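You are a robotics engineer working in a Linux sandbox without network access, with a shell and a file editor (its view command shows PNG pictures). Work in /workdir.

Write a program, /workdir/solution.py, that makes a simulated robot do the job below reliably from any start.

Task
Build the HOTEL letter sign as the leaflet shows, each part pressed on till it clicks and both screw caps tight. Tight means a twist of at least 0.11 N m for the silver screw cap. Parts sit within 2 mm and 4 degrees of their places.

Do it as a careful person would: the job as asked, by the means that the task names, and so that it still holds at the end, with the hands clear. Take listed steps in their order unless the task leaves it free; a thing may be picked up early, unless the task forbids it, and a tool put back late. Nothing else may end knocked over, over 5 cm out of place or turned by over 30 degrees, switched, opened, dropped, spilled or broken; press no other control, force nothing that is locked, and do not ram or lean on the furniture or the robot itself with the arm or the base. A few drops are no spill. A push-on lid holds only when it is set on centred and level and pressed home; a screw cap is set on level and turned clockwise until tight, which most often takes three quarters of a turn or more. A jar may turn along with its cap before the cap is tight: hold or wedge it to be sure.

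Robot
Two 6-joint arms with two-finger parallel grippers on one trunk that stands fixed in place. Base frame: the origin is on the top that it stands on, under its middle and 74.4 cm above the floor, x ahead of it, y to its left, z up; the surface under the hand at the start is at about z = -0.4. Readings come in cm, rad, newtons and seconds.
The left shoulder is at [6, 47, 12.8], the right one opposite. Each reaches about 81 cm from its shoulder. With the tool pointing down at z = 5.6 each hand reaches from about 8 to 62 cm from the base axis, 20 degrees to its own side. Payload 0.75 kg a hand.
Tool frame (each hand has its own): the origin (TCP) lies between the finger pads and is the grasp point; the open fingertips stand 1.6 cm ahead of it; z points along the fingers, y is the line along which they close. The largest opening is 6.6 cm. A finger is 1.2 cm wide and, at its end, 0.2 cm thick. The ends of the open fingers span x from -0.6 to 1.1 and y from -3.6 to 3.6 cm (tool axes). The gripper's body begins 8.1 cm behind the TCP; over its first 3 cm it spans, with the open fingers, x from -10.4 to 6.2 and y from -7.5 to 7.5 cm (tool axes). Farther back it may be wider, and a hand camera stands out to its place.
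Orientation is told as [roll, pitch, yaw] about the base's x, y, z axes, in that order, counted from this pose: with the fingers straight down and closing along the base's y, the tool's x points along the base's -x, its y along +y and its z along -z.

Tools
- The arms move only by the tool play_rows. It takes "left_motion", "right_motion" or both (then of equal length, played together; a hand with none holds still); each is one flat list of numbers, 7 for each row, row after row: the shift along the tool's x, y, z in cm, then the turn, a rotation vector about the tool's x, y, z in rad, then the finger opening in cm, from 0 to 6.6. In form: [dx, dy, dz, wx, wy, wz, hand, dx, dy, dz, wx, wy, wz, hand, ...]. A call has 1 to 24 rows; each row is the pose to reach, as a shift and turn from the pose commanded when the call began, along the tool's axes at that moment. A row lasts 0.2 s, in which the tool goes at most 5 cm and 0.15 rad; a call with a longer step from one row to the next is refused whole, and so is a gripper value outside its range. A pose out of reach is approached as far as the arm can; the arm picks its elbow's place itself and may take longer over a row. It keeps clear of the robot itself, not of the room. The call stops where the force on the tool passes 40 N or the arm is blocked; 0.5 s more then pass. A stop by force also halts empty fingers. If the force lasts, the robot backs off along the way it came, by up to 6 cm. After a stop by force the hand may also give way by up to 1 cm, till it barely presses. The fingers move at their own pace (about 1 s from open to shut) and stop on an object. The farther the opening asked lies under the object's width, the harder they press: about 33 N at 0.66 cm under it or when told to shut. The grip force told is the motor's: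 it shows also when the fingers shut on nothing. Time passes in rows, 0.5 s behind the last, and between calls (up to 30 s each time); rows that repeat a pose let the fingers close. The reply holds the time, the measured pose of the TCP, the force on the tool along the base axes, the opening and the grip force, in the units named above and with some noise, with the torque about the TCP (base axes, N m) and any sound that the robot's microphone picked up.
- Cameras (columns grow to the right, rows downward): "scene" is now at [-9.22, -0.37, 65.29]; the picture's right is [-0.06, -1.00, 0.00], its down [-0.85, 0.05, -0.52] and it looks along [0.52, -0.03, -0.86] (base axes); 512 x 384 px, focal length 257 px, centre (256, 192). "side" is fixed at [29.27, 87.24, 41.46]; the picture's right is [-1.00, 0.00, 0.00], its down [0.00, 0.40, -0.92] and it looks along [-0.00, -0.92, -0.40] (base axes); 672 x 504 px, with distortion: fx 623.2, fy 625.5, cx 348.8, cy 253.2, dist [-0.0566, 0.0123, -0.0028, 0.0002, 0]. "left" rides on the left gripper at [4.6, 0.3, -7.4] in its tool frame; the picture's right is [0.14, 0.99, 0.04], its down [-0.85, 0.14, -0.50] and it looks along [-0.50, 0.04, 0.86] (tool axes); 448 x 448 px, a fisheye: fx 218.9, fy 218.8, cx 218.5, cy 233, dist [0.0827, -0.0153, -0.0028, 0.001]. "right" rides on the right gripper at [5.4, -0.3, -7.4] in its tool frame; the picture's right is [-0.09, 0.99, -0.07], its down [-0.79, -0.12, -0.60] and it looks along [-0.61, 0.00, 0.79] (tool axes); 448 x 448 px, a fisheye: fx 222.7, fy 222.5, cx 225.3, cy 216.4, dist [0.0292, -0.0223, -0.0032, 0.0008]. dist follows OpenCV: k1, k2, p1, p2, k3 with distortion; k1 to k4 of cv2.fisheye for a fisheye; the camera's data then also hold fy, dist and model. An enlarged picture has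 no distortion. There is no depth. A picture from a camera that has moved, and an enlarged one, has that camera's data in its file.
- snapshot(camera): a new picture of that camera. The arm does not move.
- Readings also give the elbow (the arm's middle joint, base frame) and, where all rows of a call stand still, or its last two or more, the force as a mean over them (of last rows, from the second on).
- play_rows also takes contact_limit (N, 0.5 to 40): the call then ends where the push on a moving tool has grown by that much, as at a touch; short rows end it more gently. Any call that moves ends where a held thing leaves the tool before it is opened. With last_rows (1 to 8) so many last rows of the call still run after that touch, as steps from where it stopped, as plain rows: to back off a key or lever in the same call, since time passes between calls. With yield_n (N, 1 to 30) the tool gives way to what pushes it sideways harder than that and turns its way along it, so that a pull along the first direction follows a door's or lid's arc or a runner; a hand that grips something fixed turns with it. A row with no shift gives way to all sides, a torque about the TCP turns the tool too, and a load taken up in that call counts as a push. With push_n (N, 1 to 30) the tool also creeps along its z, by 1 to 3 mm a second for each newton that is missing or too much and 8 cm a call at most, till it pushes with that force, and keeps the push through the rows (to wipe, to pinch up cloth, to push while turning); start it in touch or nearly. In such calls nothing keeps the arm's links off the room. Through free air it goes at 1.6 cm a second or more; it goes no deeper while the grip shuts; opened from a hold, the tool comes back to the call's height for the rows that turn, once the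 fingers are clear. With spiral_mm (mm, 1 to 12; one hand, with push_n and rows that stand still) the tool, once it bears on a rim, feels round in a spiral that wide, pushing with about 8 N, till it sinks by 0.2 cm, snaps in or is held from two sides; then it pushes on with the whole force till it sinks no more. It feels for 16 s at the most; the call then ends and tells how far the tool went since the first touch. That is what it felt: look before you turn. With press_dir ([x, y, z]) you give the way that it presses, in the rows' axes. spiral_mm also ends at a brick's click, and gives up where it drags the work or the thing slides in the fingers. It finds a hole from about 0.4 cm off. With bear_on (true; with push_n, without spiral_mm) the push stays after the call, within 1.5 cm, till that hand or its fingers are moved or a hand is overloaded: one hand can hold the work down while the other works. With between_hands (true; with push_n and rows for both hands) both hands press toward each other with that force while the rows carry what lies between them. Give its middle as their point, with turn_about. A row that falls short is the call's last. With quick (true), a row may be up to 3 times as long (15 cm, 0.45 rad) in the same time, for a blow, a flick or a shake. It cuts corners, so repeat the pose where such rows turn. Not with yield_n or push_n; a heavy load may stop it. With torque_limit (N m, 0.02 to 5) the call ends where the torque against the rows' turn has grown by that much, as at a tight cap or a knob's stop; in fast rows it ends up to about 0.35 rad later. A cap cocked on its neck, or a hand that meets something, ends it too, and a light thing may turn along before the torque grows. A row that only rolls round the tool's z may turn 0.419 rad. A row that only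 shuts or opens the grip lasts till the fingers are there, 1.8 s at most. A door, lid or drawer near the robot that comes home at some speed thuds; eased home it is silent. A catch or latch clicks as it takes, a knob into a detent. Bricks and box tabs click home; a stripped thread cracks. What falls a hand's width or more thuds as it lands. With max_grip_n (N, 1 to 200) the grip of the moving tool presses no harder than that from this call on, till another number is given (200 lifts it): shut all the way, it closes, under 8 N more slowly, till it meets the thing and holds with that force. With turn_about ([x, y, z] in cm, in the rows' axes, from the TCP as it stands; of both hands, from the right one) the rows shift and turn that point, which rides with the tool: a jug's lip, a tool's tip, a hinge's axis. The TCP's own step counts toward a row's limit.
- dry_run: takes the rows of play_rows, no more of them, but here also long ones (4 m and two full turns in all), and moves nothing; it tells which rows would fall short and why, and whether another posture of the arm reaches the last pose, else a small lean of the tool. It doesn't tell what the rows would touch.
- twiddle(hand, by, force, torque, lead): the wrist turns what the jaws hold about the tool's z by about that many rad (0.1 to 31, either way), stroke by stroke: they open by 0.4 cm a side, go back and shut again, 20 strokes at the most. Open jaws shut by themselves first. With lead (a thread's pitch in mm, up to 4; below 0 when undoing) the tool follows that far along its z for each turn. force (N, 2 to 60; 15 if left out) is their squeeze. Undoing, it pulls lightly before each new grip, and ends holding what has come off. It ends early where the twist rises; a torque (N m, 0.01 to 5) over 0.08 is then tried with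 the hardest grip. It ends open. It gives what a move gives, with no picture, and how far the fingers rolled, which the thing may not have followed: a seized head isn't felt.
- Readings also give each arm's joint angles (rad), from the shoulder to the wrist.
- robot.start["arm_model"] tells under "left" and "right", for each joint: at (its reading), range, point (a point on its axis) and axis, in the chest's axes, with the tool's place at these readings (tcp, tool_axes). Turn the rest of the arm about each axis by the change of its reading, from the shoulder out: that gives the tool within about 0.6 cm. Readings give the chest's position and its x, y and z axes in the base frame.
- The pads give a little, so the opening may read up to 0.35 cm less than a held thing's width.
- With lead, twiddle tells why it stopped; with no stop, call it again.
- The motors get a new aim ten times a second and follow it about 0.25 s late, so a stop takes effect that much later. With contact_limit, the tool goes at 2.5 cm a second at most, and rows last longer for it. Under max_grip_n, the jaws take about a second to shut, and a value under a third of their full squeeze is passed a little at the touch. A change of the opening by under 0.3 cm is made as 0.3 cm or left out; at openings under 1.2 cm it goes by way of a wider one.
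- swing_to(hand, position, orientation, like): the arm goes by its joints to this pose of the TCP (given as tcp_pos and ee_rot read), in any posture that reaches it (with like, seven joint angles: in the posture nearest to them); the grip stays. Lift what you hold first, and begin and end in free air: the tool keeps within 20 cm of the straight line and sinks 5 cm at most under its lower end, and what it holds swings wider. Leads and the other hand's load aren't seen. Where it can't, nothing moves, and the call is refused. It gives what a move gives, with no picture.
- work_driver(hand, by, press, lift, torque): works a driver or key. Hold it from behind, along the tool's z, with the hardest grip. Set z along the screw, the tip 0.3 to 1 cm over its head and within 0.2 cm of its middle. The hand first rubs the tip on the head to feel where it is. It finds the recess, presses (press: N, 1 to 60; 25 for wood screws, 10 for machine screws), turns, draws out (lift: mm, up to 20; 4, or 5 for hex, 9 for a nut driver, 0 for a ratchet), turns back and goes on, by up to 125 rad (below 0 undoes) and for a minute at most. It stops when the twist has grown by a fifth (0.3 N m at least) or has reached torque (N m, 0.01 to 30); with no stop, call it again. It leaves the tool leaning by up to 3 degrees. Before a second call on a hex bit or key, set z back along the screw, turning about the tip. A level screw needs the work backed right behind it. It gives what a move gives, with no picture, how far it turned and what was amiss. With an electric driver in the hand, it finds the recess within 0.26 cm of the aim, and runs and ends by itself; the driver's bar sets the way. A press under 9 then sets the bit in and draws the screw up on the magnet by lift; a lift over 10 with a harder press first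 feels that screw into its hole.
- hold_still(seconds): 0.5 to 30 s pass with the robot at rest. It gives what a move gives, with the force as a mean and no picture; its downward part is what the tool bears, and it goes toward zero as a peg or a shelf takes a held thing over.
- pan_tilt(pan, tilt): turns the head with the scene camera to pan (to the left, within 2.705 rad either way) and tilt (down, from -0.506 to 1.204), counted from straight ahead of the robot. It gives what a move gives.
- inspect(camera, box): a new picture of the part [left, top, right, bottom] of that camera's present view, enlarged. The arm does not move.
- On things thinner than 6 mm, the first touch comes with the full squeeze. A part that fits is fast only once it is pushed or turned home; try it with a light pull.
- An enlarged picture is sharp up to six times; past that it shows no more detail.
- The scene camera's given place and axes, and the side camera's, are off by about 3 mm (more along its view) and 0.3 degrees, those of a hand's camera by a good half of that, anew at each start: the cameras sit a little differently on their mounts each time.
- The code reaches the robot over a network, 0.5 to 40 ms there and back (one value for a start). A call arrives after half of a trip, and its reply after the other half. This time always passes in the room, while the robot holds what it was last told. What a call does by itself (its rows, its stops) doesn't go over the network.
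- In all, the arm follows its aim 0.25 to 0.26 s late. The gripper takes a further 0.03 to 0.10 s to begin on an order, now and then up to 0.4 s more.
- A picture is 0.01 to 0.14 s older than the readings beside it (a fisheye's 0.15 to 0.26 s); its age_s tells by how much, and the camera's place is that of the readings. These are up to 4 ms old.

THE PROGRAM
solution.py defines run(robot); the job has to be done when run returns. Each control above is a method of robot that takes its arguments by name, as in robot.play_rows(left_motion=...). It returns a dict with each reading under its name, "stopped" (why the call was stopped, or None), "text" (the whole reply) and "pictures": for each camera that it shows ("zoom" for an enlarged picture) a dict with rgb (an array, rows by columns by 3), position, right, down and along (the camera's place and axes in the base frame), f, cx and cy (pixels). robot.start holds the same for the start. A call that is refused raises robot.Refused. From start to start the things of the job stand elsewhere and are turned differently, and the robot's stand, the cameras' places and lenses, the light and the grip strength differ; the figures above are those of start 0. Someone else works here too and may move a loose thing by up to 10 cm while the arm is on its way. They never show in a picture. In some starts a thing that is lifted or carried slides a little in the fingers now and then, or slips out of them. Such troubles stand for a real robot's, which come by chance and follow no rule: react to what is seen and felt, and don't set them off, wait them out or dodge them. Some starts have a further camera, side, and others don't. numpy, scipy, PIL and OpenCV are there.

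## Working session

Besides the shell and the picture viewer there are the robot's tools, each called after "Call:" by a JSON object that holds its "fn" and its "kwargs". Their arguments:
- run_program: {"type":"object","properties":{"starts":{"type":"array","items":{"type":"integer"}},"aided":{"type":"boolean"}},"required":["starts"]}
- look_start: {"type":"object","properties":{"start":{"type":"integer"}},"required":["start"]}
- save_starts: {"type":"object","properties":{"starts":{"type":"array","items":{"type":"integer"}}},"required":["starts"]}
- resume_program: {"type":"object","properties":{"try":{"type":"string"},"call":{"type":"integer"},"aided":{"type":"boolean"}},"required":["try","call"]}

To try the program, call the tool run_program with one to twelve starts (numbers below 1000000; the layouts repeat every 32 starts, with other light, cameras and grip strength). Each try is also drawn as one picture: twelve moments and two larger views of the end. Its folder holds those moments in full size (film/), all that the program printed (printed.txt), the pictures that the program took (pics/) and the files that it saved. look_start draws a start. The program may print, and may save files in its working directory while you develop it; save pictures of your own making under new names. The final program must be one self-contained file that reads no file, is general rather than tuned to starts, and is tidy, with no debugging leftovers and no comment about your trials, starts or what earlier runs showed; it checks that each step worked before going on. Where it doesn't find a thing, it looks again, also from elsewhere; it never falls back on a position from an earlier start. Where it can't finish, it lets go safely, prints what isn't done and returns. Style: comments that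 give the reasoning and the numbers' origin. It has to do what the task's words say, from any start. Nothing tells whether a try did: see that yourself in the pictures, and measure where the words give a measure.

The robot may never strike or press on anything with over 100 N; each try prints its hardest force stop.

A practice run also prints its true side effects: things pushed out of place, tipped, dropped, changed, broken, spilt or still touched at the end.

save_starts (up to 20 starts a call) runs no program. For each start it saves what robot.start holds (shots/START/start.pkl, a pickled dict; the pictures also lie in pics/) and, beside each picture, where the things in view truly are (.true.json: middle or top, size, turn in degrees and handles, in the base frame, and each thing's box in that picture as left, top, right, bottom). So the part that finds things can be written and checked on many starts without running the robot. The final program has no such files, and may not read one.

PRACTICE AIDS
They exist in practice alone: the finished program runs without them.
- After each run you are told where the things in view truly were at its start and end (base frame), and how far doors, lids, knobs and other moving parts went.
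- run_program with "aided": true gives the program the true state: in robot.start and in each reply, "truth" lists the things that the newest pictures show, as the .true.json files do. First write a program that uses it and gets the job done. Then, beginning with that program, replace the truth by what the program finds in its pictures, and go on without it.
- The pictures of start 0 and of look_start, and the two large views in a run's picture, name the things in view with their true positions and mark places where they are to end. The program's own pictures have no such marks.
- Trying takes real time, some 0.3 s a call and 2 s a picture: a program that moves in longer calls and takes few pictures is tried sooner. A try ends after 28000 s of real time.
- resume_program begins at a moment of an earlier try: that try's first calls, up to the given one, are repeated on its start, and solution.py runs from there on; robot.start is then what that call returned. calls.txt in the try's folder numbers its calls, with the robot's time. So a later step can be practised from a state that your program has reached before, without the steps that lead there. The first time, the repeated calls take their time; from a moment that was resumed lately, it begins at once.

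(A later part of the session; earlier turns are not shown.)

```bash
cd /workdir && cat src/i_job.py src/j_run.py
```

```text
# --------------------------------------------------------------------------
# Handling the parts
# --------------------------------------------------------------------------

# How far above its seat a part first touches: the depth of the slot or the
# groove, the height of the module, the pegs or the stud.
ENTRY = dict(module=SIZE["slot_z"], block=SIZE["module_z"] - SIZE["slot_z"], face=SIZE["peg_z"],
             bar=SIZE["groove_z"], cap=SIZE["stud_z"])
TIGHT = 0.11                                       # N m, as the task gives it


class Fitter:
    """Takes, carries, inserts and fastens parts. One arm works while the other rests."""

    def __init__(self, robot, arms, bench):
        self.robot, self.arms, self.bench, self.arm = robot, arms, bench, None

    def use(self, arm):
        """Puts the working arm to rest and takes another, or none."""
        if self.arm and self.arm is not arm:
            self.arm.travel(self.arm.rest, self.bench.relief(), opening=WIDEST)
            self.arm.stops = 0
        self.arm = arm

    def calibrate(self, arm):
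        """Looks at the sign from several poses, first from a height that no error can bridge."""
        self.use(arm)
        bench, shoulder, mounted = self.bench, arm.chain.shoulder, False
        side = np.sign(shoulder[1])
        way = (bench.plate.T[:3, 3] + (0, 15 * side, 0) - shoulder) * [1, 1, 0]
        x, y, _ = shoulder + unit(way) * np.clip(norm(way), 32, 48)
        for dx, height, yaw, lean in ((0, 20, 0, 0), (4, 15, -0.9, 0.1), (9, 11, 0.7, -0.2)):
            turn = spun("y", lean) @ spun("z", yaw * side) @ DOWN
            arm.go([pose((x + dx, y, bench.level + height), turn)], WIDEST, 4.0)
            mounted = mounted or arm.find_mount()
            arm.look(bench.things())
        arm.calibrated = True

    def look_at(self, part):
        return self.arm.look(self.bench.things(part) + [self.bench.mat], [part])

    def take(self, move):
        """Picks a part up, unless a closer look calls for another plan."""
        self.use(move.arm)
        arm, bench, part = move.arm, self.bench, move.part
        # The first look is from above, whatever the grasp: a grazing view misjudges distance.
        axis = np.cross((part.T @ move.grasp)[:3, 2], -UP)
        upright = np.r_[0, 0, 0, unit(axis) * max(0, np.arcsin(norm(axis)) - 0.35)]
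        arm.travel(backed(moved(part.T, upright) @ move.grasp, 4.5), bench.relief(), opening=WIDEST)
        found, score = bench.find_again(self.look_at(part), part)
        if score < least_score(part) - 0.1:
            bench.refute(part)
            raise Mishap("the part isn't where it was")
        change = gap(part.T, found.T)
        part.T, part.tops = found.T, found.tops
        if norm(change[:3]) > 0.5 or norm(change[3:]) > 0.2:
            return False
        if upright.any():
            arm.go([backed(part.T @ move.grasp, 4.5)])
        self.close_on(move, spread((0.12, 0.12, 0.03), (0.005, 0.005, 0.03)))
        return True

    def close_on(self, move, covariance):
        """Takes a last look from 2 cm, goes down and shuts the fingers."""
        arm, part = move.arm, move.part
        opening = opening_for(move, self.bench.relief(part))
        for _ in range(3):
            arm.settle(backed(part.T @ move.grasp, 2), 0.25, 2, opening)
            fit = fit_body(self.look_at(part), part, self.bench.things(part), covariance)
            if fit.score < least_score(part) - 0.2:
                raise Mishap("the part has just been moved")
            part.T = fit.T
            if arm.settle(part.T @ move.grasp, 0.13, 3, give_up=0.6) < 0.35:
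                break
        else:
            raise Mishap("the fingers don't get round the part")
        arm.play([arm.aim], 0)
        # The pads give by about 1 mm.
        if abs(arm.width + 0.1 - move.width) > 0.25:
            raise Mishap("the fingers didn't get the part")
        # Closing has centred and aligned it.
        slide = gap(inv(move.grasp), inv(arm.T) @ part.T) * [1, 0, 1, 0, 1, 0]
        arm.held, arm.hold, arm.grip = part, moved(inv(move.grasp), slide), arm.width
        part.seat = None

    def hand_over(self, place, move):
        """Holds the part out, for the other hand to take."""
        giver, bench = self.arm, self.bench
        self.carry(place)
        self.check_hold()
        self.arm = move.arm
        self.arm.travel(backed(move.part.T @ move.grasp, 6), bench.relief(), opening=move.width + SLACK)
        self.look_at(move.part)
        self.close_on(move, spread((0.2, 0.2, 0.03), 0.02, self.arm.T))
        giver.release(6)
        giver.travel(giver.rest, bench.relief(), opening=WIDEST)

    def carry(self, T):
        """Brings the held part to a pose."""
        arm = self.arm
        load = [apply(arm.hold, arm.held.shape.points[::4])]
        arm.travel(T @ inv(arm.hold), self.bench.relief(arm.held), load)

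    def check_hold(self):
        """Looks where the hand is, and how the part sits in it."""
        arm, bench, part = self.arm, self.bench, self.arm.held
        if arm.width < arm.grip - 0.5:
            raise Mishap("the part has slipped out")
        part.T = arm.T @ arm.hold
        near_sign = bench.plate.distance(part.T[:3, 3]) < 7
        view = arm.look(bench.sign() if near_sign else bench.things(part) + [bench.mat], bench.loose)
        view.T = inv(arm.T) @ arm.calibration.poses(arm.q)[1]
        # Between the fingers it can slide along the tool's x and z, and turn about y. The
        # depth of the narrow bar and caps shows only to 3 mm, worse than the grasp gave it.
        depth = 0.02 if part.kind in ("bar", "cap") else 0.15
        fit = fit_body(view, part.at(arm.hold), [], spread((0.15, 0.05, depth), (0.03, 0.05, 0.02)))
        if fit.score < 0.85:
            slid = fit_body(view, part.at(arm.hold), [], spread((0.45, 0.05, 0.45), (0.03, 0.15, 0.02)))
            fit = slid if slid.score > fit.score + 0.1 else fit
        if fit.score < 0.4:
            raise Mishap("the part doesn't sit in the fingers as it should")
        arm.hold, part.T = fit.T, arm.T @ fit.T

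    def set_down(self, T):
        """Lets the held part go at a pose just below it."""
        arm, part = self.arm, self.arm.held
        if norm(gap(T, levelled(T))) > 0.1:
            # It is to tip upright by itself; the next look tells whether it has.
            arm.settle(T @ inv(arm.hold), 0.12, 3)
            part.tops = np.array([0.2, 0, 0, 0])
        else:
            arm.settle(raised(T, 0.3) @ inv(arm.hold), 0.3, 1)
            arm.lower(0.3, 0)
        part.T = levelled(arm.T @ arm.hold)
        part.T = raised(part.T, -self.bench.relief(part).headroom(part.points()))
        arm.release()

    def put_away(self):
        """Sets the held part down on one of the nearest free places that the hand can get to."""
        arm, part = self.arm, self.arm.held
        part.T, relief = arm.T @ arm.hold, self.bench.relief(part)
        places = np.array([T for T, _ in free_places(part, relief, self.bench.level)])
        tools = places @ inv(arm.hold)
        room = relief.headroom(apply(tools, np.vstack(hand_points(arm.grip + SLACK))), 1.25)
        cost = (arm.chain.strain(tools) + 100 * ramp(room, 0.1, -0.1) + 5 * tools[:, 2, 2]
                + 0.05 * norm(places[:, :3, 3] - part.T[:3, 3]) + np.random.rand(len(places)))
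        self.carry(raised(places[cost.argmin()], 2))
        self.set_down(places[cost.argmin()])

    def insert(self, seat):
        """Sets the held part on its seat so that it sinks in. The play is only 0.3 mm."""
        arm, part = self.arm, self.arm.held
        entry = ENTRY[part.kind] * self.bench.scale
        rim = raised(seat, entry)
        if part.kind == "bar":
            # Too long to drop in all at once, it is tilted to dip in with one corner.
            along, front = seat[:3, 1] * np.sign(apply(inv(arm.hold), TIP)[1]), -self.bench.plate.T[:3, 1]
            rim = moved(rim, np.r_[0.2 * UP - 0.6 * along - 0.3 * front,
                                   np.cross(UP, 0.02 * along + 0.13 * front)])
        self.carry(raised(rim, 2))
        self.check_hold()
        # Each try pushes the part a little up between the fingers, so it seems to sink less.
        for sunk in (0.2, 0.15, 0.1, 0.05):
            arm.settle(raised(rim, 0.45) @ inv(arm.hold), 0.2, 2)
            self.check_hold()
            arm.settle(raised(rim, 0.15) @ inv(arm.hold), 0.1, 3)
            arm.lower(arm.offset_from(seat)[2] - entry + 0.3, 2)
            if part.kind == "bar":
                inside = self.slide_into_corner(seat, front, along)
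            else:
                # On the rim, it is stirred until it drops in. Not so a block:
                # 3 N sideways lever the module under it out of its slot.
                if part.kind == "cap" or arm.offset_from(seat)[2] > entry - 0.22 and part.kind != "block":
                    arm.stir()
                inside = arm.offset_from(seat)[2] < entry - sunk and norm(arm.offset_from(seat)[:2]) < 0.3
            if inside or self.robot.clicks:
                return
        raise Mishap("the part doesn't go in")

    def slide_into_corner(self, seat, front, along):
        """Slides the bar's low corner to the groove's front wall and along it to the end,
        where the rest can drop in. Tells whether both walls have stopped it."""
        arm = self.arm
        arm.slide(np.linspace(0.2 * front, 1.6 * front, 8) + 0.2 * ROUND[:8])
        for _ in range(10):
            before = arm.offset_from(seat)
            if abs(before @ front) > 0.4 or before @ along > 0.8:
                break
            arm.slide(np.linspace(0.1 * along, 0.4 * along, 5) + 0.25 * (ROUND[1:6] - ROUND[0]))
            # Friction alone reads up to 6 N; 12 N would shift the mat.
            if -arm.force @ along > 8 and (arm.offset_from(seat) - before) @ along < 0.12:
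                arm.play([arm.aim_for(arm.q)])
                arm.lower(0.3, 2)
                return True
        return False

    def seen_in_seat(self, part):
        """The pose in which the hand camera sees an inserted part; None if it isn't in its seat."""
        view = self.arm.look(self.bench.sign(part), self.bench.loose + [part])
        fit = fit_body(view, part, self.bench.sign(part), spread((0.1, 0.1, 0.2), 0.03))
        off = part.at(fit.T).points() - part.points()
        if (fit.score > least_score(part) and norm(off[:, :2]).max() < 0.35
                and abs(off[:, 2].mean()) < ENTRY[part.kind] - 0.1):
            return fit.T
        return None

    def stands_out(self, part):
        """How far an inserted part is above its seat."""
        T = self.seen_in_seat(part)
        if T is None:
            part.doubts += 1
            raise Mishap("the part isn't in its seat")
        return (T - part.T)[2, 3]

    def go_above(self, part):
        """Brings the fingertips of the hand that is better placed over a seated part."""
        scale = self.bench.scale
        self.use(min(self.arms, key=lambda arm: pressing_pose(arm, part, part.T, scale)[0]
                     + (arm is not self.arm)))
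        _, tool, opening = pressing_pose(self.arm, part, part.T, scale)
        self.arm.travel(raised(tool, 2.6), self.bench.relief(), opening=opening)
        return tool

    def press_home(self, part, clicks):
        """Presses on an inserted part with the fingertips, harder and harder until it clicks.
        Tells how far above its seat the fingertips found it in the end.

        Pressing from the grip would do worse: the fingers slide from about 22 N
        on, and they twist the part, which levers out the one beneath.
        """
        tool = self.go_above(part)
        arm, high = self.arm, max(self.stands_out(part), 0.15)  # the catch bears 1.5 mm before home
        arm.settle(raised(tool, high + 0.35), 0.2, 2)
        arm.lower(high + 0.2, 3)
        aim, force = arm.aim_for(arm.q), 3
        part.doubts += 1
        # Catches take up to 25 N, friction in the joints some more; at 40 N the robot stops.
        for goal in (18, 24, 29, 33, 36, 39, 42):
            if self.robot.clicks < clicks and norm(arm.force) < 33 and high > -0.5:
                arm.push(-np.outer(np.r_[np.linspace(force, goal, 4)[1:], goal], UP), aim)
                force, high = goal, (arm.T - tool)[2, 3]
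        arm.push(-np.outer(np.linspace(force, 0, 4)[1:], UP), aim)
        arm.go([raised(tool, 2.6)])
        return high

    def screw_on(self, cap):
        """Turns a cap clockwise, stroke by stroke, until it is tight. The stops hold the plate."""
        if not (self.arm and self.arm.held):
            self.go_above(cap)
        arm, twists = self.arm, []

        def hand(roll, tool=cap.T @ pose(turn=DOWN) @ pose((0.1, 0, 0) - TIP)):
            """That pose of the tool, turned about the stud until the wrist has this roll."""
            return cap.T @ flat(0, 0, 0, arm.calibration.angles(tool)[5] - roll) @ inv(cap.T) @ tool

        def tight():
            # While the cap runs free, the reading is the wrist's own friction, 0.1 N m at
            # most, with a noise of 0.03. A weak grip slips on the cap at little over TIGHT.
            net = np.array(twists) - min(0.1, np.median(twists or 0))
            return net[-2:].sum() / 2 > TIGHT + 0.07 or net[-8:].sum() / 8 > TIGHT

        # The thread has nearly four turns, a stroke 0.8 of one.
        for _ in range(8):
            if not arm.held:
                arm.go([raised(hand(roll), 1.5) for roll in (arm.q[5], 0, -2.6)], 2 * cap.shape.half[0] + SLACK)
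                self.stands_out(cap)
                arm.settle(hand(-2.6), 0.1, 3)
                arm.play([arm.aim], 0)
            roll, tool = arm.q[5], raised(arm.T, -0.1)
            while roll < 2.4 and not tight():
                roll += 0.42
                arm.go([hand(roll, tool)])
                twists.append(arm.torque[2])
            arm.release(1.5)
            if tight():
                break
        cap.doubts += 1
        return tight() and self.stands_out(cap) < 0.2


# --------------------------------------------------------------------------
# The job
# --------------------------------------------------------------------------

# The leaflet's steps after the first (the plate lies in its stops): which parts, and how many.
STEPS = dict(module=5, block=5, face=5, bar=1, cap=2)


class Job:
    """Decides what to do next from what is known, so it can go on after any mishap."""

    def __init__(self, robot):
        self.robot = Listener(robot)
        self.arms = [Arm(self.robot, "left"), Arm(self.robot, "right")]
        self.bench = self.camera = self.fitter = None

    def open_seats(self):
        done = [(part.kind, part.seat) for part in self.bench.seated if part.fast] if self.bench else []
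        return [(kind, i) for kind in STEPS for i in range(STEPS[kind]) if (kind, i) not in done]

    def begin(self):
        """Clears the view, and finds the plate and the parts."""
        for arm in self.arms:
            arm.swing(arm.chain.angles(arm.rest))
        for pan, tilt in ((0, 1.0), (0.2, 0.9), (-0.2, 1.1)):
            self.robot.pan_tilt(pan=pan, tilt=tilt)
            view = panorama(self.robot)
            plate = find_plate(view)
            if plate:
                self.bench, self.camera = Bench(view, *plate), view.T
                self.bench.search(view, KIT)
                self.fitter = Fitter(self.robot, self.arms, self.bench)
                return
        raise Mishap("the plate is nowhere to be seen")

    def survey(self):
        self.fitter.use(None)
        view = panorama(self.robot)
        view.T = self.camera
        self.bench.review(view)
        self.bench.search(view, KIT)

    def look_around(self):
        """Looks for missing parts again, and then with the hand cameras from all over the bench."""
        bench = self.bench
        self.survey()
        for arm, (x, y) in itertools.product(self.arms, ((15, 12), (38, 10), (42, 32), (24, 40))):
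            if bench.missing():
                self.fitter.use(arm)
                spot = (x, y * np.sign(arm.chain.shoulder[1]), bench.level + 14)
                arm.travel(pose(spot, DOWN), bench.relief(), opening=WIDEST)
                bench.search(arm.look(bench.things() + [bench.mat]), KIT)
        if bench.missing():
            bench.refuted.clear()
            raise Mishap("a part is nowhere to be seen")

    def recover(self):
        """Sets down what is held, draws the arms in and looks over the bench anew."""
        fitter = self.fitter
        if not fitter:
            return
        # What has come loose is what the hand was nearest to.
        snapped = [part for part in self.bench.seated if part.fast and part.kind != "cap"]
        snapped.sort(key=lambda part: min(part.distance(apply(arm.T, TIP)) for arm in self.arms))
        for part in snapped[:self.robot.pops]:
            part.fast, part.doubts = False, 0
        self.robot.pops = 0
        for arm in sorted(self.arms, key=lambda arm: arm.held is not None):
            if arm.held or norm((arm.T - arm.rest)[:3, 3]) > 5:
                fitter.arm = arm
                if arm.stops > 2:
                    # Its own way out is barred again and again, so the robot is to find one.
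                    arm.stops = 0
                    arm.swing(arm.chain.angles(arm.rest))
                if arm.held in self.bench.loose and arm.width > 0.5:
                    arm.go([raised(arm.T, 2)])
                    arm.swing(arm.q)
                    fitter.put_away()
                else:
                    arm.release()
                    arm.swing(arm.q)
                fitter.use(None)
        self.survey()

    def choose(self):
        """The next part and its seat, from the pairing that needs the fewest regrasps."""
        bench, kind = self.bench, self.open_seats()[0][0]
        numbers = [i for other, i in self.open_seats() if other == kind]
        parts = [part for part in bench.loose if part.kind == kind]
        costs = np.full((len(parts), len(numbers)), 100.0)
        for (j, part), (k, i) in itertools.product(enumerate(parts), enumerate(numbers)):
            if part.letter in ("", LETTERS[i]):
                costs[j, k] = min(4, direct_cost(bench, self.arms, part, seats_of(bench, kind, i)))
        j, k = min(zip(*linear_sum_assignment(costs)), key=lambda pair: costs[pair])
        return parts[j], numbers[k]

    def move(self, part, number=None):
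        """Brings a part one move nearer to the seat with that number or, with none, out of the way."""
        bench, fitter = self.bench, self.fitter
        moves = next_moves(bench, self.arms, part, [] if number is None else seats_of(bench, part.kind, number))
        if not moves:
            bench.refute(part)
            raise Mishap("there is no way to grasp the " + part.kind)
        if not fitter.take(moves[0]):
            return
        move = moves[-1]
        if len(moves) > 1:
            fitter.hand_over(moves[0].target, move)
        if move.last:
            self.robot.clicks = 0
            fitter.insert(move.target)
            part.T, part.seat, part.doubts = move.target, number, 0
            bench.loose.remove(part)
            bench.seated.append(part)
            if part.kind != "cap":
                move.arm.release()
        else:
            fitter.carry(raised(move.target, 2))
            fitter.check_hold()
            fitter.set_down(move.target)

    def fasten(self, parts):
        """Makes the last of these seated parts fast; any others lie under it."""
        robot, fitter, part = self.robot, self.fitter, parts[-1]
        home = robot.clicks >= len(parts) and part.kind != "cap"
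        if not home and (part.doubts >= 2 or robot.clicks < len(parts) - 1):
            self.bench.unseat(part)
            raise Mishap("the part has to come out again")
        if part.kind == "cap":
            home = fitter.screw_on(part)
        elif not home:
            height = fitter.press_home(part, len(parts))
            home = robot.clicks >= len(parts)
            if not home and part.doubts >= 2 and abs(height) < 0.15:
                if part.kind == "bar":
                    # Twice down to the groove's floor with no click: it is upside down.
                    part.T, part.tops = rolled(part.T, 2), np.array([1, -1, -1, -1])
                    return self.bench.unseat(part)
                home = fitter.stands_out(part) < 0.07  # a catch that hasn't taken lifts it again
            seen = fitter.seen_in_seat(part) if home and part.kind == "block" else None
            if seen is not None:
                # A block may sit a degree askew, which is more than its face's play.
                part.T = moved(part.T, gap(part.T, seen) * [1, 1, 0, 0, 0, 1])
        if home:
            robot.clicks = 0
            for part in parts:
                part.fast = True

    def advance(self):
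        """Does the next thing that the first open step needs."""
        bench = self.bench
        if not bench:
            return self.begin()
        for arm in self.arms:
            if not arm.calibrated:
                self.fitter.calibrate(arm)
        unfastened = [part for part in bench.seated if not part.fast]
        unfastened = [part for part in unfastened if part.kind != "cap"] or unfastened
        if unfastened:
            part, number = unfastened[-1], unfastened[-1].seat
        elif any(part.kind == self.open_seats()[0][0] for part in bench.loose):
            part, number = self.choose()
        else:
            return self.look_around()
        in_place = part.at(seats_of(bench, part.kind, number)[0])
        for other in bench.loose:
            if other is not part and in_place.distance(other.points()).min() < (0.5 if unfastened else 1):
                return self.move(other)
        return self.fasten(unfastened) if unfastened else self.move(part, number)


def run(robot):
    job, trouble = Job(robot), False
    # A part takes two to five actions; after 25 with no part gained, the job is given up.
    actions = collections.Counter()
    while max(actions.values(), default=0) < 30:
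        still_open = len(job.open_seats())
        actions[still_open] += 1
        try:
            if trouble:
                job.recover()
                trouble = False
            if still_open and actions[still_open] <= 25:
                job.advance()
            else:
                if job.fitter:
                    job.fitter.use(None)
                break
        except Mishap as mishap:
            print("Trying anew:", mishap)
            trouble = True
    todo = [f"{kind} {i + 1}" for kind, i in job.open_seats()]
    print("Not done: " + ", ".join(todo) if todo else "The sign is built.")
```

```bash
cd /workdir && cat src/g_bench.py
```

```text
# --------------------------------------------------------------------------
# What is known about the bench
# --------------------------------------------------------------------------

KIT = ([("bar", "")] + [(kind, letter) for kind in ("block", "face") for letter in "EHOTL"]
       + [("module", "")] * 5 + [("cap", "")] * 2)  # in the order of search: least mistakable first


def rolled(T, quarters):
    """A module's or bar's pose, turned about its long axis."""
    return T @ pose(turn=(0, quarters * np.pi / 2, 0))


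def grey_patches(view, grey):
    """Places on the bench that look grey or white, and their colours."""
    points = Relief.points(0)[120:560:12, 120:1000:12]
    colours = view.sample(view.project(points))
    plain = tints(colours, grey)["block"] > 0.99
    return points[plain], colours[plain]


class Bench:
    """The plate, its surroundings, and the loose and the seated parts."""

    def __init__(self, view, plate, scale):
        self.scale, self.shapes = scale, kit_shapes(scale)
        self.plate = Body(self.shapes["plate", ""], plate, "plate")
        self.mat = Body(self.shapes["mat", ""], plate, "mat")
        self.room = surroundings(plate, scale)
        self.loose, self.seated, self.refuted = [], [], []
        self.level = plate[2, 3] - SIZE["plate_z"] * scale
        self.grey = np.median(view.sample(view.project(np.linspace((9, -30, 0), (9, 30, 0), 60))), 0)
        self.patches, self.colours = grey_patches(view, self.grey)
        self.floor = Relief(-9, [self.mat] + self.room).heights
        self.cluttered = 0
        survey = self.search(view, KIT[:11])
        pixels = survey.above.project(Relief.points(self.level))
        self.cluttered = survey.above.sample(pixels, survey.clutter())

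    def sign(self, but=None):
        return [body for body in [self.plate] + self.seated if body is not but]

    def things(self, but=None):
        return self.sign(but) + [part for part in self.loose if part is not but]

    def relief(self, but=None):
        """What a hand has to clear. Other people's things are taken to be 4 cm high."""
        return Relief(self.floor + 4 * self.cluttered, self.things(but))

    def grey_in(self, view):
        """The table's grey as a view would show it: each camera has its own colour cast."""
        pixels = view.project(self.patches)
        pairs = np.array([view.sample(pixels), self.colours]) + 10
        new, old = pairs[:, view.shows(pixels) & (abs(pairs - 160) < 95).all((0, 2))]
        gain = np.median(unit(new / old), 0) if len(new) > 10 else np.ones(3)
        return (self.grey + 10) * gain / gain[1] - 10

    def missing(self):
        keys = list(KIT)
        for part in self.loose + self.seated:
            keys.remove((part.kind, part.letter))
        return keys

    def review(self, view):
        """Checks in a new panorama where everything is, and forgets what isn't there."""
        fit = fit_body(view, self.plate, self.things(self.plate), spread((0.3, 0.3, 0.01), (1e-4, 1e-4, 0.01)))
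        if fit.score > 0.7:
            for body in self.sign()[::-1]:
                body.T = fit.T @ inv(self.plate.T) @ body.T
        found = [self.find_again(view, part) for part in self.loose]
        self.loose = apart([pair for pair in found if pair[1] > least_score(pair[0])], 0)

    def unseat(self, part):
        self.seated.remove(part)
        self.loose.append(part)

    def find_again(self, view, part):
        """Like identify. A part left at its seat is more likely stuck in it than lying on it."""
        others = self.things(part)
        found, score = self.identify(view, part, others, Relief(self.floor, others))
        if part.seat is not None or score < least_score(part) + 0.1:
            propped = self.identify(view, part, others, None)
            if propped[1] > score + (0.1 if part.seat is None else -0.05):
                return propped
        return found, score

    def search(self, view, keys):
        """Looks for the missing parts: lying as usual, then on other faces. Only then
        does it take doubtful finds, and last of all parts that are propped up."""
        survey = Survey(view, self.mat, self.level, self.grey_in(view))
        found = collections.defaultdict(list)
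        survey.rule_out(self.loose + self.room, self.sign() + [self.mat])
        survey.free &= Relief(self.cluttered, []).under(survey.floor) == 0
        for way, key in itertools.product(("usual", "other", "doubtful", "propped"), dict.fromkeys(keys)):
            count = self.missing().count(key)
            if not count:
                continue
            part, others = Body(self.shapes[key], None, *key), self.things()
            ground = None if way == "propped" else Relief(self.floor, others)
            guesses = [] if way == "doubtful" else survey.guesses(part, way != "other")
            for T in guesses[:dict(module=100, cap=30).get(part.kind, 12) if ground else 8]:
                # Twice not there for the hand camera: something else looks like the part.
                if sum(kind == part.kind and norm(T[:3, 3] - spot) < 1.5 for kind, spot in self.refuted) < 2:
                    guess, score = self.identify(view, part.at(T), others, ground)
                    # Odd poses have to fit better, and so do finds on top of other parts' edges.
                    perched = guess.points()[:, 2].min() > self.plate.T[2, 3] + 0.5
                    found[key].append((guess, score - 0.1 * (way != "usual") - 0.1 * perched))
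                if len(apart(found[key], 0.8)) == count:
                    break
            new = apart(found[key], least_score(part) + 0.12 * (way in ("usual", "other")), self.loose)[:count]
            self.loose += new
            if new:
                survey.rule_out(new)
        return survey

    def refute(self, part):
        self.loose.remove(part)
        self.refuted.append((part.kind, part.T[:3, 3]))

    def identify(self, view, part, others, ground):
        """Fits a part near where it is thought to lie, on the ground if one is given, and
        settles which way up it is. Gives the part as found and a score from 0 to 1."""
        def fitted(T):
            if ground:
                return fit_resting(view, part.at(T), others, ground)
            # Propped up, its ends may be 5 mm off in any direction.
            levers = norm(part.shape.half * (1 - np.eye(3)))
            return fit_body(view, part.at(T), others, spread(0.25, np.minimum(0.25, 0.5 / levers), T))

        fit, tops = fitted(part.T), part.tops
        if part.kind == "bar":
            other = fitted(rolled(fit.T, 1))
            if other.score > fit.score + 0.05 * tops[0]:
                fit, tops = other, np.zeros(4)
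        if part.kind == "module":
            tops = seen_leds(view, part.at(fit.T), others, self.scale)
            # Unless seen otherwise, the LEDs are not underneath: that way it would rock.
            quarters = np.argmax(tops - [0.7 * (rolled(fit.T, k)[2, 2] < -0.7) for k in range(4)])
            if quarters:
                fit, tops = fitted(rolled(fit.T, quarters)), np.roll(tops, -quarters)
        part = part.at(fit.T)
        part.tops = tops
        core = apply(part.T, part.shape.core)
        pixels = view.project(core[~hidden(view.T[:3, 3], core, others)])
        tint = tints(view.sample(pixels[view.shows(pixels)]), self.grey_in(view))[part.kind]
        # From close by, edges tell more than colours do: the hand's shade is lit by the mat.
        coloured = max(ramp(tint.sum() / (len(tint) + 1), 0.2, 0.6), 0.8 * (norm((part.T - view.T)[:3, 3]) < 18))
        return part, fit.score * coloured * ramp(fit.count, 5, 20)


def least_score(part):
    """Parts score over 0.8 and chance under 0.65, but a cap mirrors the ground and shows faintly."""
    return 0.55 if part.kind == "cap" else 0.68


def apart(found, least, known=()):
    """Of (part, score) pairs, the good parts that overlap no known or better one, best first."""
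    parts = []
    for part, score in sorted(found, key=lambda pair: -pair[1]):
        if score > least and all(other.distance(part.points()).min() > -0.2
                                 and norm(gap(other.T, part.T)[:3]) > 1 for other in [*known, *parts]):
            parts.append(part)
    return parts


def seen_leds(view, module, others, scale):
    """Updates what is known of a module's faces. The LEDs are yellower than what is on
    either side of them: by 11 % at least even under glare, still by 5 % seen edge on."""
    eye, tops = view.T[:3, 3], module.tops.copy()
    spots = scale * np.array([(x, side * SIZE["led_y"] + y, SIZE["module_z"] / 2 + 0.06)
                              for side in (-1, 1) for y in (-0.6, -0.12, 0.12, 0.6)
                              for x in (-0.15, 0, 0.15)])
    for k in range(4):
        T = rolled(module.T, k)
        points = apply(T, spots)
        pixels = view.project(points)
        clear = (view.shows(pixels) & ~hidden(eye, points, others)).reshape(2, -1).all(1)
        r, g, b = np.log(view.sample(pixels).reshape(2, 4, 3, 3).mean(2) + 10).T
        if clear.any():
            yellow = ([-0.5, 0.5, 0.5, -0.5] @ ((r + g) / 2 - b))[clear].min()
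            facing = T[:3, 2] @ unit(eye - points.mean(0))
            if yellow > 0.035 + 0.025 * max(facing, 0):
                tops[k] += ramp(facing, -0.12, 0.2) * (1 - tops[k])
            else:
                tops[k] -= ramp(facing, 0, 0.3) * (1 + tops[k])
    return tops


def fit_resting(view, body, others, ground, shift=0.25, turn=0.07):
    """Fits a part that lies on something, level or tipped over an edge.

    A picture tells distance poorly, so the part is slid along the line of
    sight until it touches the ground.
    """
    def outline(T):
        # Shrunk a little, so that what merely stands beside it doesn't count.
        arms = body.shape.points[::2] @ T[:3, :3].T
        return arms - 0.2 * unit(arms * [1, 1, 0])

    def grounded(T):
        ways = np.arange(-3, 6, 0.02)[:, None] * (T - view.T)[:3, 3] / (T - view.T)[2, 3]
        points = T[:3, 3] + outline(T) + ways[:, None]
        return pose(ways[((ground.under(points) > points[..., 2]).sum(1) <= 1).argmax()]) @ T

    T = grounded(levelled(body.T))
    arms = outline(T)
    heights = ground.under(T[:3, 3] + arms)
    fit = fit_body(view, body.at(T), others, spread((shift, shift, 0.01), (0.003, 0.003, turn)))
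    if np.ptp(heights) > 0.2:
        # It takes the slope that lets its centre of mass lie lowest; that is near its middle.
        slopes = np.mgrid[-0.6:0.61:0.03, -0.6:0.61:0.03].reshape(2, -1).T
        middle = (heights - arms[:, 2] - slopes @ arms[:, :2].T).max(1)
        for a, b in {tuple(slopes[np.argmin(middle + slopes @ arm[:2] * 0.3)]) for arm in arms[::9]}:
            if np.hypot(a, b) > 0.05:
                tipped = fit_body(view, body.at(grounded(moved(T, np.r_[0, 0, 0, b, -a, 0]))), others,
                                  spread((shift, shift, 0.01), (0.05, 0.05, turn)))
                tipped.score -= 0.02
                fit = max(fit, tipped, key=lambda f: f.score)
    fit.T = grounded(fit.T)
    return fit
```

```bash
cd /workdir && cat src/f_survey.py src/c_fit.py
```

```text
# --------------------------------------------------------------------------
# Finding things with the scene camera
# --------------------------------------------------------------------------

TABLE_Z = -0.4                                     # roughly, as the task gives it
MAT_Z = 0.8                                        # the wooden mat's thickness
BENCH = np.array([(68, 60, 3), (68, -56, 3), (4, 36, 0), (4, -36, 0), (30, 66, 0), (30, -60, 0)])
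SIDES = [pose(turn=np.pi / 2 * np.array(quarters)) for quarters in  # the six ways to lie
         ((0, 0, 0), (0, 1, 0), (1, 0, 0), (0, -1, 0), (-1, 0, 0), (2, 0, 0))]


def panorama(robot):
    """Enlarged pictures of the whole bench, joined to one of about 15 px/cm."""
    whole = View(robot.snapshot(camera="scene")["pictures"]["scene"])
    size = np.array(whole.rgb.shape[1::-1])
    tile = size / min(6, 1150 / whole.f[0])
    corners = np.clip(whole.project(BENCH), 0, size)
    low, high = corners.min(0), corners.max(0)
    lefts, tops = (np.linspace(low[k], high[k] - tile[k], int(np.ceil((high - low)[k] / tile[k])))
                   for k in (0, 1))
    return joined([robot.inspect(camera="scene", box=[x, y, x + tile[0], y + tile[1]])
                   ["pictures"]["zoom"] for y in tops for x in lefts])


def joined(tiles):
    """The tiles share their camera and differ only in where its axis meets them."""
    centres = np.array([(tile["cx"], tile["cy"]) for tile in tiles])
    shifts = centres.max(0) - centres
    size = np.int32(shifts.max(0) + np.shape(tiles[0]["rgb"])[1::-1])
    total = 0
    for tile, shift in zip(tiles, shifts):
        rgb = np.asarray(tile["rgb"], np.float32)
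        total = total + cv2.warpAffine(np.dstack([rgb, np.ones_like(rgb[..., 0])]),
                                       np.c_[np.eye(2), shift], size)
    view = View(dict(tiles[0], cx=centres[:, 0].max(), cy=centres[:, 1].max(),
                     rgb=total[..., :3] / np.maximum(total[..., 3:], 1e-6)))
    view.usable = cv2.erode(np.uint8(total[..., 3] > 0.5), np.ones((5, 5)), borderValue=0)
    return view


def find_plate(view):
    """The plate's pose and the kit's scale, or None. Also levels the view by the plate."""
    r, g, b = cv2.split(cv2.GaussianBlur(view.rgb, (0, 0), 1))
    blue = np.uint8((b > 1.25 * r) & (b > 1.15 * g))
    outlines = cv2.findContours(blue, cv2.RETR_EXTERNAL, cv2.CHAIN_APPROX_NONE)[0]
    if not outlines:
        return None
    top = TABLE_Z + MAT_Z + SIZE["plate_z"]
    rim = view.on_level(max(outlines, key=cv2.contourArea)[:, 0], top)
    (x, y), (a, b), angle = cv2.minAreaRect(np.float32(rim[:, :2]))
    # One picture can't tell a small plate from a far one, so a plate of medium
    # size is fitted at the distance where it looks right, and then slid along
    # the line of sight, and scaled, until it lies on the mat.
    eye = view.T[:3, 3]
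    middle = eye + ((x, y, top) - eye) * (2 * SIZE["plate_x"] + 0.3) / max(a, b)
    yaw = np.radians(angle if a > b else angle + 90)
    shape, fits = plate_shape().done(), []
    for turn in (0, np.pi):
        plate = Body(shape, flat(*middle, yaw + turn))
        plate.T = fit_body(view, plate, [], spread((0.3, 0.3, 0.8), 0.005, view.T)).T
        fits.append(fit_body(view, plate, [], spread(0.3, 0.01)))
    fit = max(fits, key=lambda f: f.score)
    if fit.score < 0.7:
        return None
    view.T = levelled(fit.T) @ inv(fit.T) @ view.T
    eye = view.T[:3, 3]
    scale = (top - eye[2]) / (fit.T[2, 3] - eye[2])
    return flat(*(eye + scale * (fit.T[:3, 3] - eye)), yaw_of(fit.T)), scale


def surroundings(plate, scale):
    """Boxes round the table, the wall behind it, the leaflet, the head's pole and the arms' feet."""
    def solid(T, *sides):
        return Body(Shape(1).box(*sides).done(), T, "room")
    table = raised(plate, -(SIZE["plate_z"] + SIZE["mat_z"]) * scale)
    leaflet = plate @ pose((0, SIZE["leaflet_y"] * scale, -1.3), (-SIZE["leaflet_lean"], 0, 0))
    x = SIZE["leaflet_x"] * scale
    things = [solid(table, -120, 120, -60, 80, -5, 0), solid(table, -120, 120, 45, 80, 0, 38),
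              solid(leaflet, -x, x, 0, 8, -5, 31),
              solid(pose(), -6, 5.5, -5.5, 5.5, -2, 3), solid(pose(), -12, 2.5, -3, 3, 0, 20)]
    # A foot is a thin octagon, 20 cm across, with a turret of 15 cm on it.
    for side, (x, y) in itertools.product((-47, 47), ((10.2, 4.6), (7.4, 7.4), (4.6, 10.2))):
        things += [solid(pose((6, side, 0)), *np.multiply((-x, x, -y, y), share), -2, top)
                   for share, top in ((1, 0.4), (0.8, 18))]
    return things


def tints(rgb, grey):
    """How much (0 to 1) colours look like each kind of part, given the table's grey.

    In logarithms, green over blue is 0.2 to 0.4 on the mat and above 0.65 on a
    face; red over green is above 0.8 on the bar; red over blue is about 0.5 on
    the mat, -0.5 on the plate, and near 0 on what is white, grey or silver.
    """
    r, g, b = np.moveaxis(np.log((rgb + 10) / (grey + 10)), -1, 0)
    red, plain = ramp(r - g, 0.45, 0.7), ramp(np.maximum(abs(r - b - 0.03), abs(r - g)), 0.38, 0.2)
    yellow = ramp(g - b, 0.42, 0.6) * (1 - red)
    wood = (r > b) * (1 - red - yellow)            # which a cap mirrors
    return dict(bar=red, face=yellow, block=plain, module=np.maximum(plain, 0.5 * yellow),
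                cap=np.maximum(plain, 0.6 * wood))


def resting_turns(kind, letter, usual):
    """Orientations to try: on the faces a part is laid out on, or on the others."""
    # Of the letters, only an L has another outline when it lies upside down.
    first, then, step = dict(module=((0, 1), (2,), 10), bar=((0,), (1,), 2), cap=((0,), (1,), 180 if usual else 12)
                             ).get(kind, ((0,), range(1, 5 + (letter == "L")), 6))
    yaws = np.radians(np.arange(0, 360 if letter in ("T", "E", "L") else 180, step))
    return [flat(0, 0, 0, yaw) @ SIDES[i] for i in (first if usual else then) for yaw in yaws]


class Survey:
    """Searches a panorama for parts: first coarsely in a view from straight above."""

    DENSITY, TILE, MARGIN = 5, 70, 56              # px/cm; px; px, for half a bar

    def __init__(self, view, mat, level, grey):
        self.view, self.mat, self.level = view, mat, level
        eye = view.T[:3, 3]
        # 70 x 140 cm of the table, and the margin.
        size = np.array([10, 5]) * self.TILE + 2 * self.MARGIN
        cx, cy = size / 2 + self.DENSITY * (np.array([4, 36]) - eye[1::-1])
        self.above = View(dict(rgb=np.zeros((1, 1, 3)), position=eye, right=(0, -1, 0),
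                               down=(-1, 0, 0), along=-UP, cx=cx, cy=cy,
                               f=self.DENSITY * (eye[2] - level)))
        self.floor = self.above.on_level(np.stack(np.meshgrid(*map(np.arange, size)), -1), level)
        pixels = view.project(self.floor)
        rgb = view.sample(pixels, cv2.GaussianBlur(view.rgb, (0, 0), 1.0))
        self.free = view.shows(pixels)
        self.field = edge_field(rgb, 0.5, 0.025)
        self.tints = tints(rgb, grey)

    def covers(self, points):
        """The parts are laid out on or by the mat. Under 8 px/cm, a module can't be told from clutter."""
        return (self.mat.distance(points) < 17) & (norm(points - self.view.T[:3, 3]) < self.view.f[0] / 8)

    def rule_out(self, bodies, supports=()):
        """Blanks what the bodies hide, their edges, and those of what a part may lie on."""
        edges = self.above.project(visible_edges(self.view, [*bodies, *supports], spacing=1)[0])
        for pixel in np.int32(edges.round()):
            cv2.circle(self.field, pixel, 2, 0, -1)
        points = self.floor[self.free] + 0.1 * UP
        self.free[self.free] = ~np.concatenate([hidden(self.view.T[:3, 3], part, bodies)
                                                for part in np.array_split(points, 20)])

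    def clutter(self):
        """Where things lie that are too large for parts: over 3 cm wide and 90 cm2."""
        odd = (self.tints["block"] < 0.8) | (cv2.blur(norm(self.field), (11, 11)) > 0.3)
        odd &= self.free & (self.mat.distance(self.floor) > 1)
        odd = cv2.morphologyEx(np.uint8(odd), cv2.MORPH_OPEN, np.ones((3 * self.DENSITY,) * 2))
        labels = cv2.connectedComponents(odd)[1]
        odd &= (np.bincount(labels.ravel()) > 90 * self.DENSITY ** 2)[labels]
        return cv2.dilate(odd, np.ones((7, 7)))

    def guesses(self, part, usual):
        """Poses at which the part's outline and colour fit, best first."""
        free = self.free & self.covers(self.floor)
        tint = np.where(free, self.tints[part.kind], 0.3).astype(np.float32)
        field = self.field * free[..., None]
        n, found = self.TILE, []
        maps = np.stack([field[..., 0], field[..., 1], tint])
        windows = np.lib.stride_tricks.sliding_window_view(maps, (n, n), (1, 2))
        busy = (tint > 0.7) & (norm(field) > 0.15)
        turns = resting_turns(part.kind, part.letter, usual)
        for top, left in itertools.product(*(range(self.MARGIN, side - self.MARGIN, n)
                                             for side in tint.shape)):
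            if busy[top - 10:top + n + 10, left - 10:left + n + 10].sum() < 10:
                continue
            middle = np.array([left, top]) + n // 2
            poses, scores = [], []
            for turn in turns:
                height = self.level - apply(turn, part.shape.points)[:, 2].min()
                poses.append(pose(self.above.on_level(middle, height)) @ turn)
                layers, spots, weights = self._template(part.at(poses[-1]))
                spots = spots - n // 2
                scores.append(np.tensordot(weights, windows[layers, spots[:, 1], spots[:, 0]], 1))
            which, best = np.argmax(scores, 0), np.max(scores, 0)
            for row, column in np.argwhere(best == cv2.dilate(best, np.ones((9, 9)))):
                found.append((best[row, column], (left + column, top + row), poses[which[row, column]]))
        found.sort(key=lambda guess: -guess[0])
        kept = []
        for _, pixel, T in found[:120]:
            T = pose(self.above.on_level(pixel, T[2, 3]), T[:3, :3])
            if self.covers(T[:3, 3]) and all(norm(gap(T, other)) > 0.8 for other in kept):
                kept.append(T)
        return kept

    def _template(self, body):
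        shape, R, points = body.shape, body.T[:3, :3], body.points()
        front = np.einsum("nfi,ni->nf", shape.normals @ R.T, self.above.T[:3, 3] - points) > 0
        keep = np.flatnonzero((front[:, 0] != front[:, 1]) | front.all(1) & (shape.kinds == OUTER))
        keep = keep[np.linspace(0, len(keep) - 1, 60).astype(int)]
        pixels, along = in_picture(self.above, points[keep], unit(shape.tangents[keep] @ R.T))
        inside = self.above.project(apply(body.T, shape.core[:16]))
        return (np.repeat([0, 1, 2], [60, 60, len(inside)]),
                np.int32(np.vstack([pixels, pixels, inside]).round()),
                np.float32(np.r_[doubled(along).T.ravel() / 60, np.ones(len(inside)) / len(inside)]))


# --------------------------------------------------------------------------
# Fitting shapes to the edges in pictures
# --------------------------------------------------------------------------

def hidden(eye, points, bodies):
    """Which points have one of the bodies between them and the eye."""
    out = np.zeros(len(points), bool)
    # The rays end 0.5 mm early, so that a face doesn't hide its own edge.
    ways = unit(points - eye)
    rays = points - eye - 0.05 * ways
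    for body in bodies:
        near = np.flatnonzero(norm(np.cross(ways, body.T[:3, 3] - eye)) < body.shape.radius)
        if len(near):
            out[near] |= body.entry(eye, rays[near]) < 1
    return out


def visible_edges(view, bodies, others=(), spacing=3.0):
    """Points and tangents of the bodies' edges that the view can show."""
    eye, points, tangents = view.T[:3, 3], [], []
    for body in bodies:
        shape, R = body.shape, body.T[:3, :3]
        p, t, normals = body.points(), shape.tangents @ R.T, shape.normals @ R.T
        sight = unit(eye - p)
        front = np.einsum("nfi,ni->nf", normals, sight) > 0
        outline, crease = front[:, 0] != front[:, 1], front.all(1)
        keep = np.select([shape.kinds == OUTER, shape.kinds == SMOOTH],
                         [outline | crease, outline], crease)
        pixels = view.project(p)
        along = view.project(p + t) - pixels
        # Thin the points to the spacing (golden-ratio steps spread them evenly).
        keep &= np.arange(len(p)) * 0.618034 % 1 < norm(along) / spacing
        keep &= view.shows(pixels)
        # The two edges of a face that looks 1 to 3 px wide blur into one
        # between them, so neither is used.
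        across = (view.project(p[:, None] + 0.1 * shape.spans @ R.T) - pixels[:, None]) * 10
        width = abs(np.einsum("nfi,ni->nf", across, unit(along)[:, ::-1] * [1, -1]))
        keep &= ~(front & (width > 1) & (width < 3)).any(1) | (shape.kinds >= SMOOTH)
        keep[keep] = ~hidden(eye, p[keep], list(bodies) + list(others))
        if shape.bevel:
            corner = normals.sum(1) * (shape.kinds == OUTER)[:, None]
            side = unit(np.cross(t, sight))
            side *= np.sign((side * corner).sum(1))[:, None]
            p = p + shape.bevel * (np.where(outline[:, None], side, unit(corner)) - corner)
        points.append(p[keep])
        tangents.append(unit(t[keep]))
    return np.vstack(points), np.vstack(tangents)


def in_picture(view, points, tangents):
    pixels = view.project(points)
    return pixels, unit(view.project(points + 0.01 * tangents) - pixels)


def edge_rates(view, T, points, tangents):
    """As in_picture, and how fast each edge moves sideways as T shifts and turns."""
    pixels, along = in_picture(view, points, tangents)
    shifts = (view.project(points[:, None] + 0.01 * np.eye(3)) - pixels[:, None]) * 100
    rate = np.einsum("nki,ni->nk", shifts, along[:, ::-1] * [1, -1])
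    return pixels, along, np.c_[rate, np.cross(points - T[:3, 3], rate)]


def nearest_edges(view, pixels, along, reach):
    """For each point, the offset (px) to the likeliest edge across it, and its strength."""
    across = along[:, ::-1] * [1, -1]
    offsets = np.arange(-reach - 2, reach + 2.1, 0.5)
    spots = (pixels[:, None, None] + offsets[:, None, None] * across[:, None, None]
             + np.array([-1.5, 0, 1.5])[:, None] * along[:, None, None])
    profile = view.sample(spots).mean(2)
    slope = norm(profile[:, 4:] + profile[:, 3:-1] - profile[:, 1:-3] - profile[:, :-4]) / 3
    before, here, after = slope[:, :-2], slope[:, 1:-1], slope[:, 2:]
    place = offsets[3:-3] + 0.25 * (before - after) / np.minimum(before + after - 2 * here, -1e-6)
    # Edges count by their contrast, so that shade doesn't weaken them.
    contrast = here / (profile.mean((1, 2))[:, None] + 30)
    strength = contrast ** 2 / (contrast ** 2 + 0.06 ** 2) * (here >= before) * (here > after)
    best = (strength * contrast ** 0.3 * np.exp(-(place / reach) ** 2)).argmax(1)
    rows = np.arange(len(best))
    return np.clip(place[rows, best], -reach - 1, reach + 1), strength[rows, best]


class Fit:
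    """A pose, its standard errors, and the share and number of edge points that agree."""

    def __init__(self, T, information, score, count):
        self.T, self.score, self.count = T, score, count
        self.information = information
        self.error = np.sqrt(np.diag(np.linalg.inv(information + 1e-6 * np.eye(6))))


def refine(sights, T, prior, stiffness, reaches=(5, 4, 3, 2, 2, 2)):
    """Moves the pose T until its edges lie on those in the pictures.

    sights: (view, points, tangents), the edges given in T's own frame.
    stiffness: the inverse covariance of gap(prior, T).
    """
    for reach in reaches:
        information, pull, agreement = np.zeros((6, 6)), np.zeros(6), [np.zeros(0)]
        for view, points, tangents in sights:
            if not len(points):
                continue
            pixels, along, rate = edge_rates(view, T, apply(T, points), tangents @ T[:3, :3].T)
            offset, strength = nearest_edges(view, pixels, along, reach)
            strength = strength * view.shows(pixels)
            # A point is taken as good to 1 px: neighbours share most of their error.
            weight = strength / (1 + (offset / (0.55 * reach)) ** 2) ** 2
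            information += rate.T @ (rate * weight[:, None])
            pull += rate.T @ (weight * offset)
            agreement.append(np.minimum(1, 1.5 * strength) * np.exp(-(offset / 1.3) ** 4))
        step = np.linalg.solve(information + stiffness, pull + stiffness @ gap(T, prior))
        T = moved(T, step)
    agreement = np.concatenate(agreement)
    return Fit(T, information, agreement.sum() / max(len(agreement), 1), agreement.sum())


def doubled(along):
    x, y = along[..., 0], along[..., 1]
    return np.stack([x * x - y * y, 2 * x * y], -1)


def spread(shift, turn, axes=np.eye(3)):
    """A pose's covariance from standard deviations (one number, or one for each axis)."""
    root = np.kron(np.eye(2), axes[:3, :3]) * np.r_[np.broadcast_to(shift, 3), np.broadcast_to(turn, 3)]
    return root @ root.T


def match(view, T, points, tangents, covariance, tries=4):
    """Like refine, but first combs through all poses that the covariance allows."""
    prior, starts = T, [T]
    some = np.linspace(0, len(points) - 1, min(len(points), 120)).astype(int)
    arms, t = points[some] @ T[:3, :3].T, tangents[some] @ T[:3, :3].T
    if len(some) >= 6:
        # Find the six independent ways to be off, and how many pixels each makes.
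        root = np.linalg.cholesky(covariance)
        rate = edge_rates(view, T, arms + T[:3, 3], t)[2] @ root
        _, pixels, ways = np.linalg.svd(rate / np.sqrt(len(some)), full_matrices=False)
        # Cover 2.5 standard deviations either way at about 2 px.
        count = int(min(np.prod(np.maximum(1, 2.5 * pixels)), 12000))
        if count > 3:
            draws = np.random.default_rng(0).uniform(-2.5, 2.5, (2 * count, 6)) * (pixels > 0.4)
            steps = draws @ ways @ root.T
            scores = np.concatenate([agreements(view, T[:3, 3], arms, t, chunk)
                                     for chunk in np.array_split(steps, count // 500 + 1)])
            for _ in range(tries):
                best = scores.argmax()
                if scores[best] > 0:
                    starts.append(moved(T, steps[best]))
                scores[norm((draws - draws[best]) * pixels) < 2.5] = -1
    stiffness = np.linalg.inv(covariance)
    fits = [refine([(view, points, tangents)], start, prior, stiffness) for start in starts]
    return max(fits, key=lambda f: f.count - gap(prior, f.T) @ stiffness @ gap(prior, f.T) / 2)


def agreements(view, origin, arms, tangents, steps):
    """How well edges lie along the picture's after each of many small steps."""
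    turns = steps[:, None, 3:]
    swing = np.cross(turns, arms)
    points = origin + steps[:, None, :3] + arms + swing + np.cross(turns, swing) / 2
    pixels, along = in_picture(view, points, tangents + np.cross(turns, tangents))
    return (view.sample(pixels, view.field) * doubled(along)).sum(2).mean(1)


def own_edges(view, body, others):
    """A body's visible edges in its own frame."""
    points, tangents = visible_edges(view, [body], others)
    return apply(inv(body.T), points), tangents @ body.T[:3, :3]


def fit_body(view, body, others, covariance):
    """Fits a body's pose; a second pass takes the edges that show from where it then is."""
    T = match(view, body.T, *own_edges(view, body, others), covariance).T
    return refine([(view, *own_edges(view, body.at(T), others))], T, body.T,
                  np.linalg.inv(covariance), (3, 2, 2))
```

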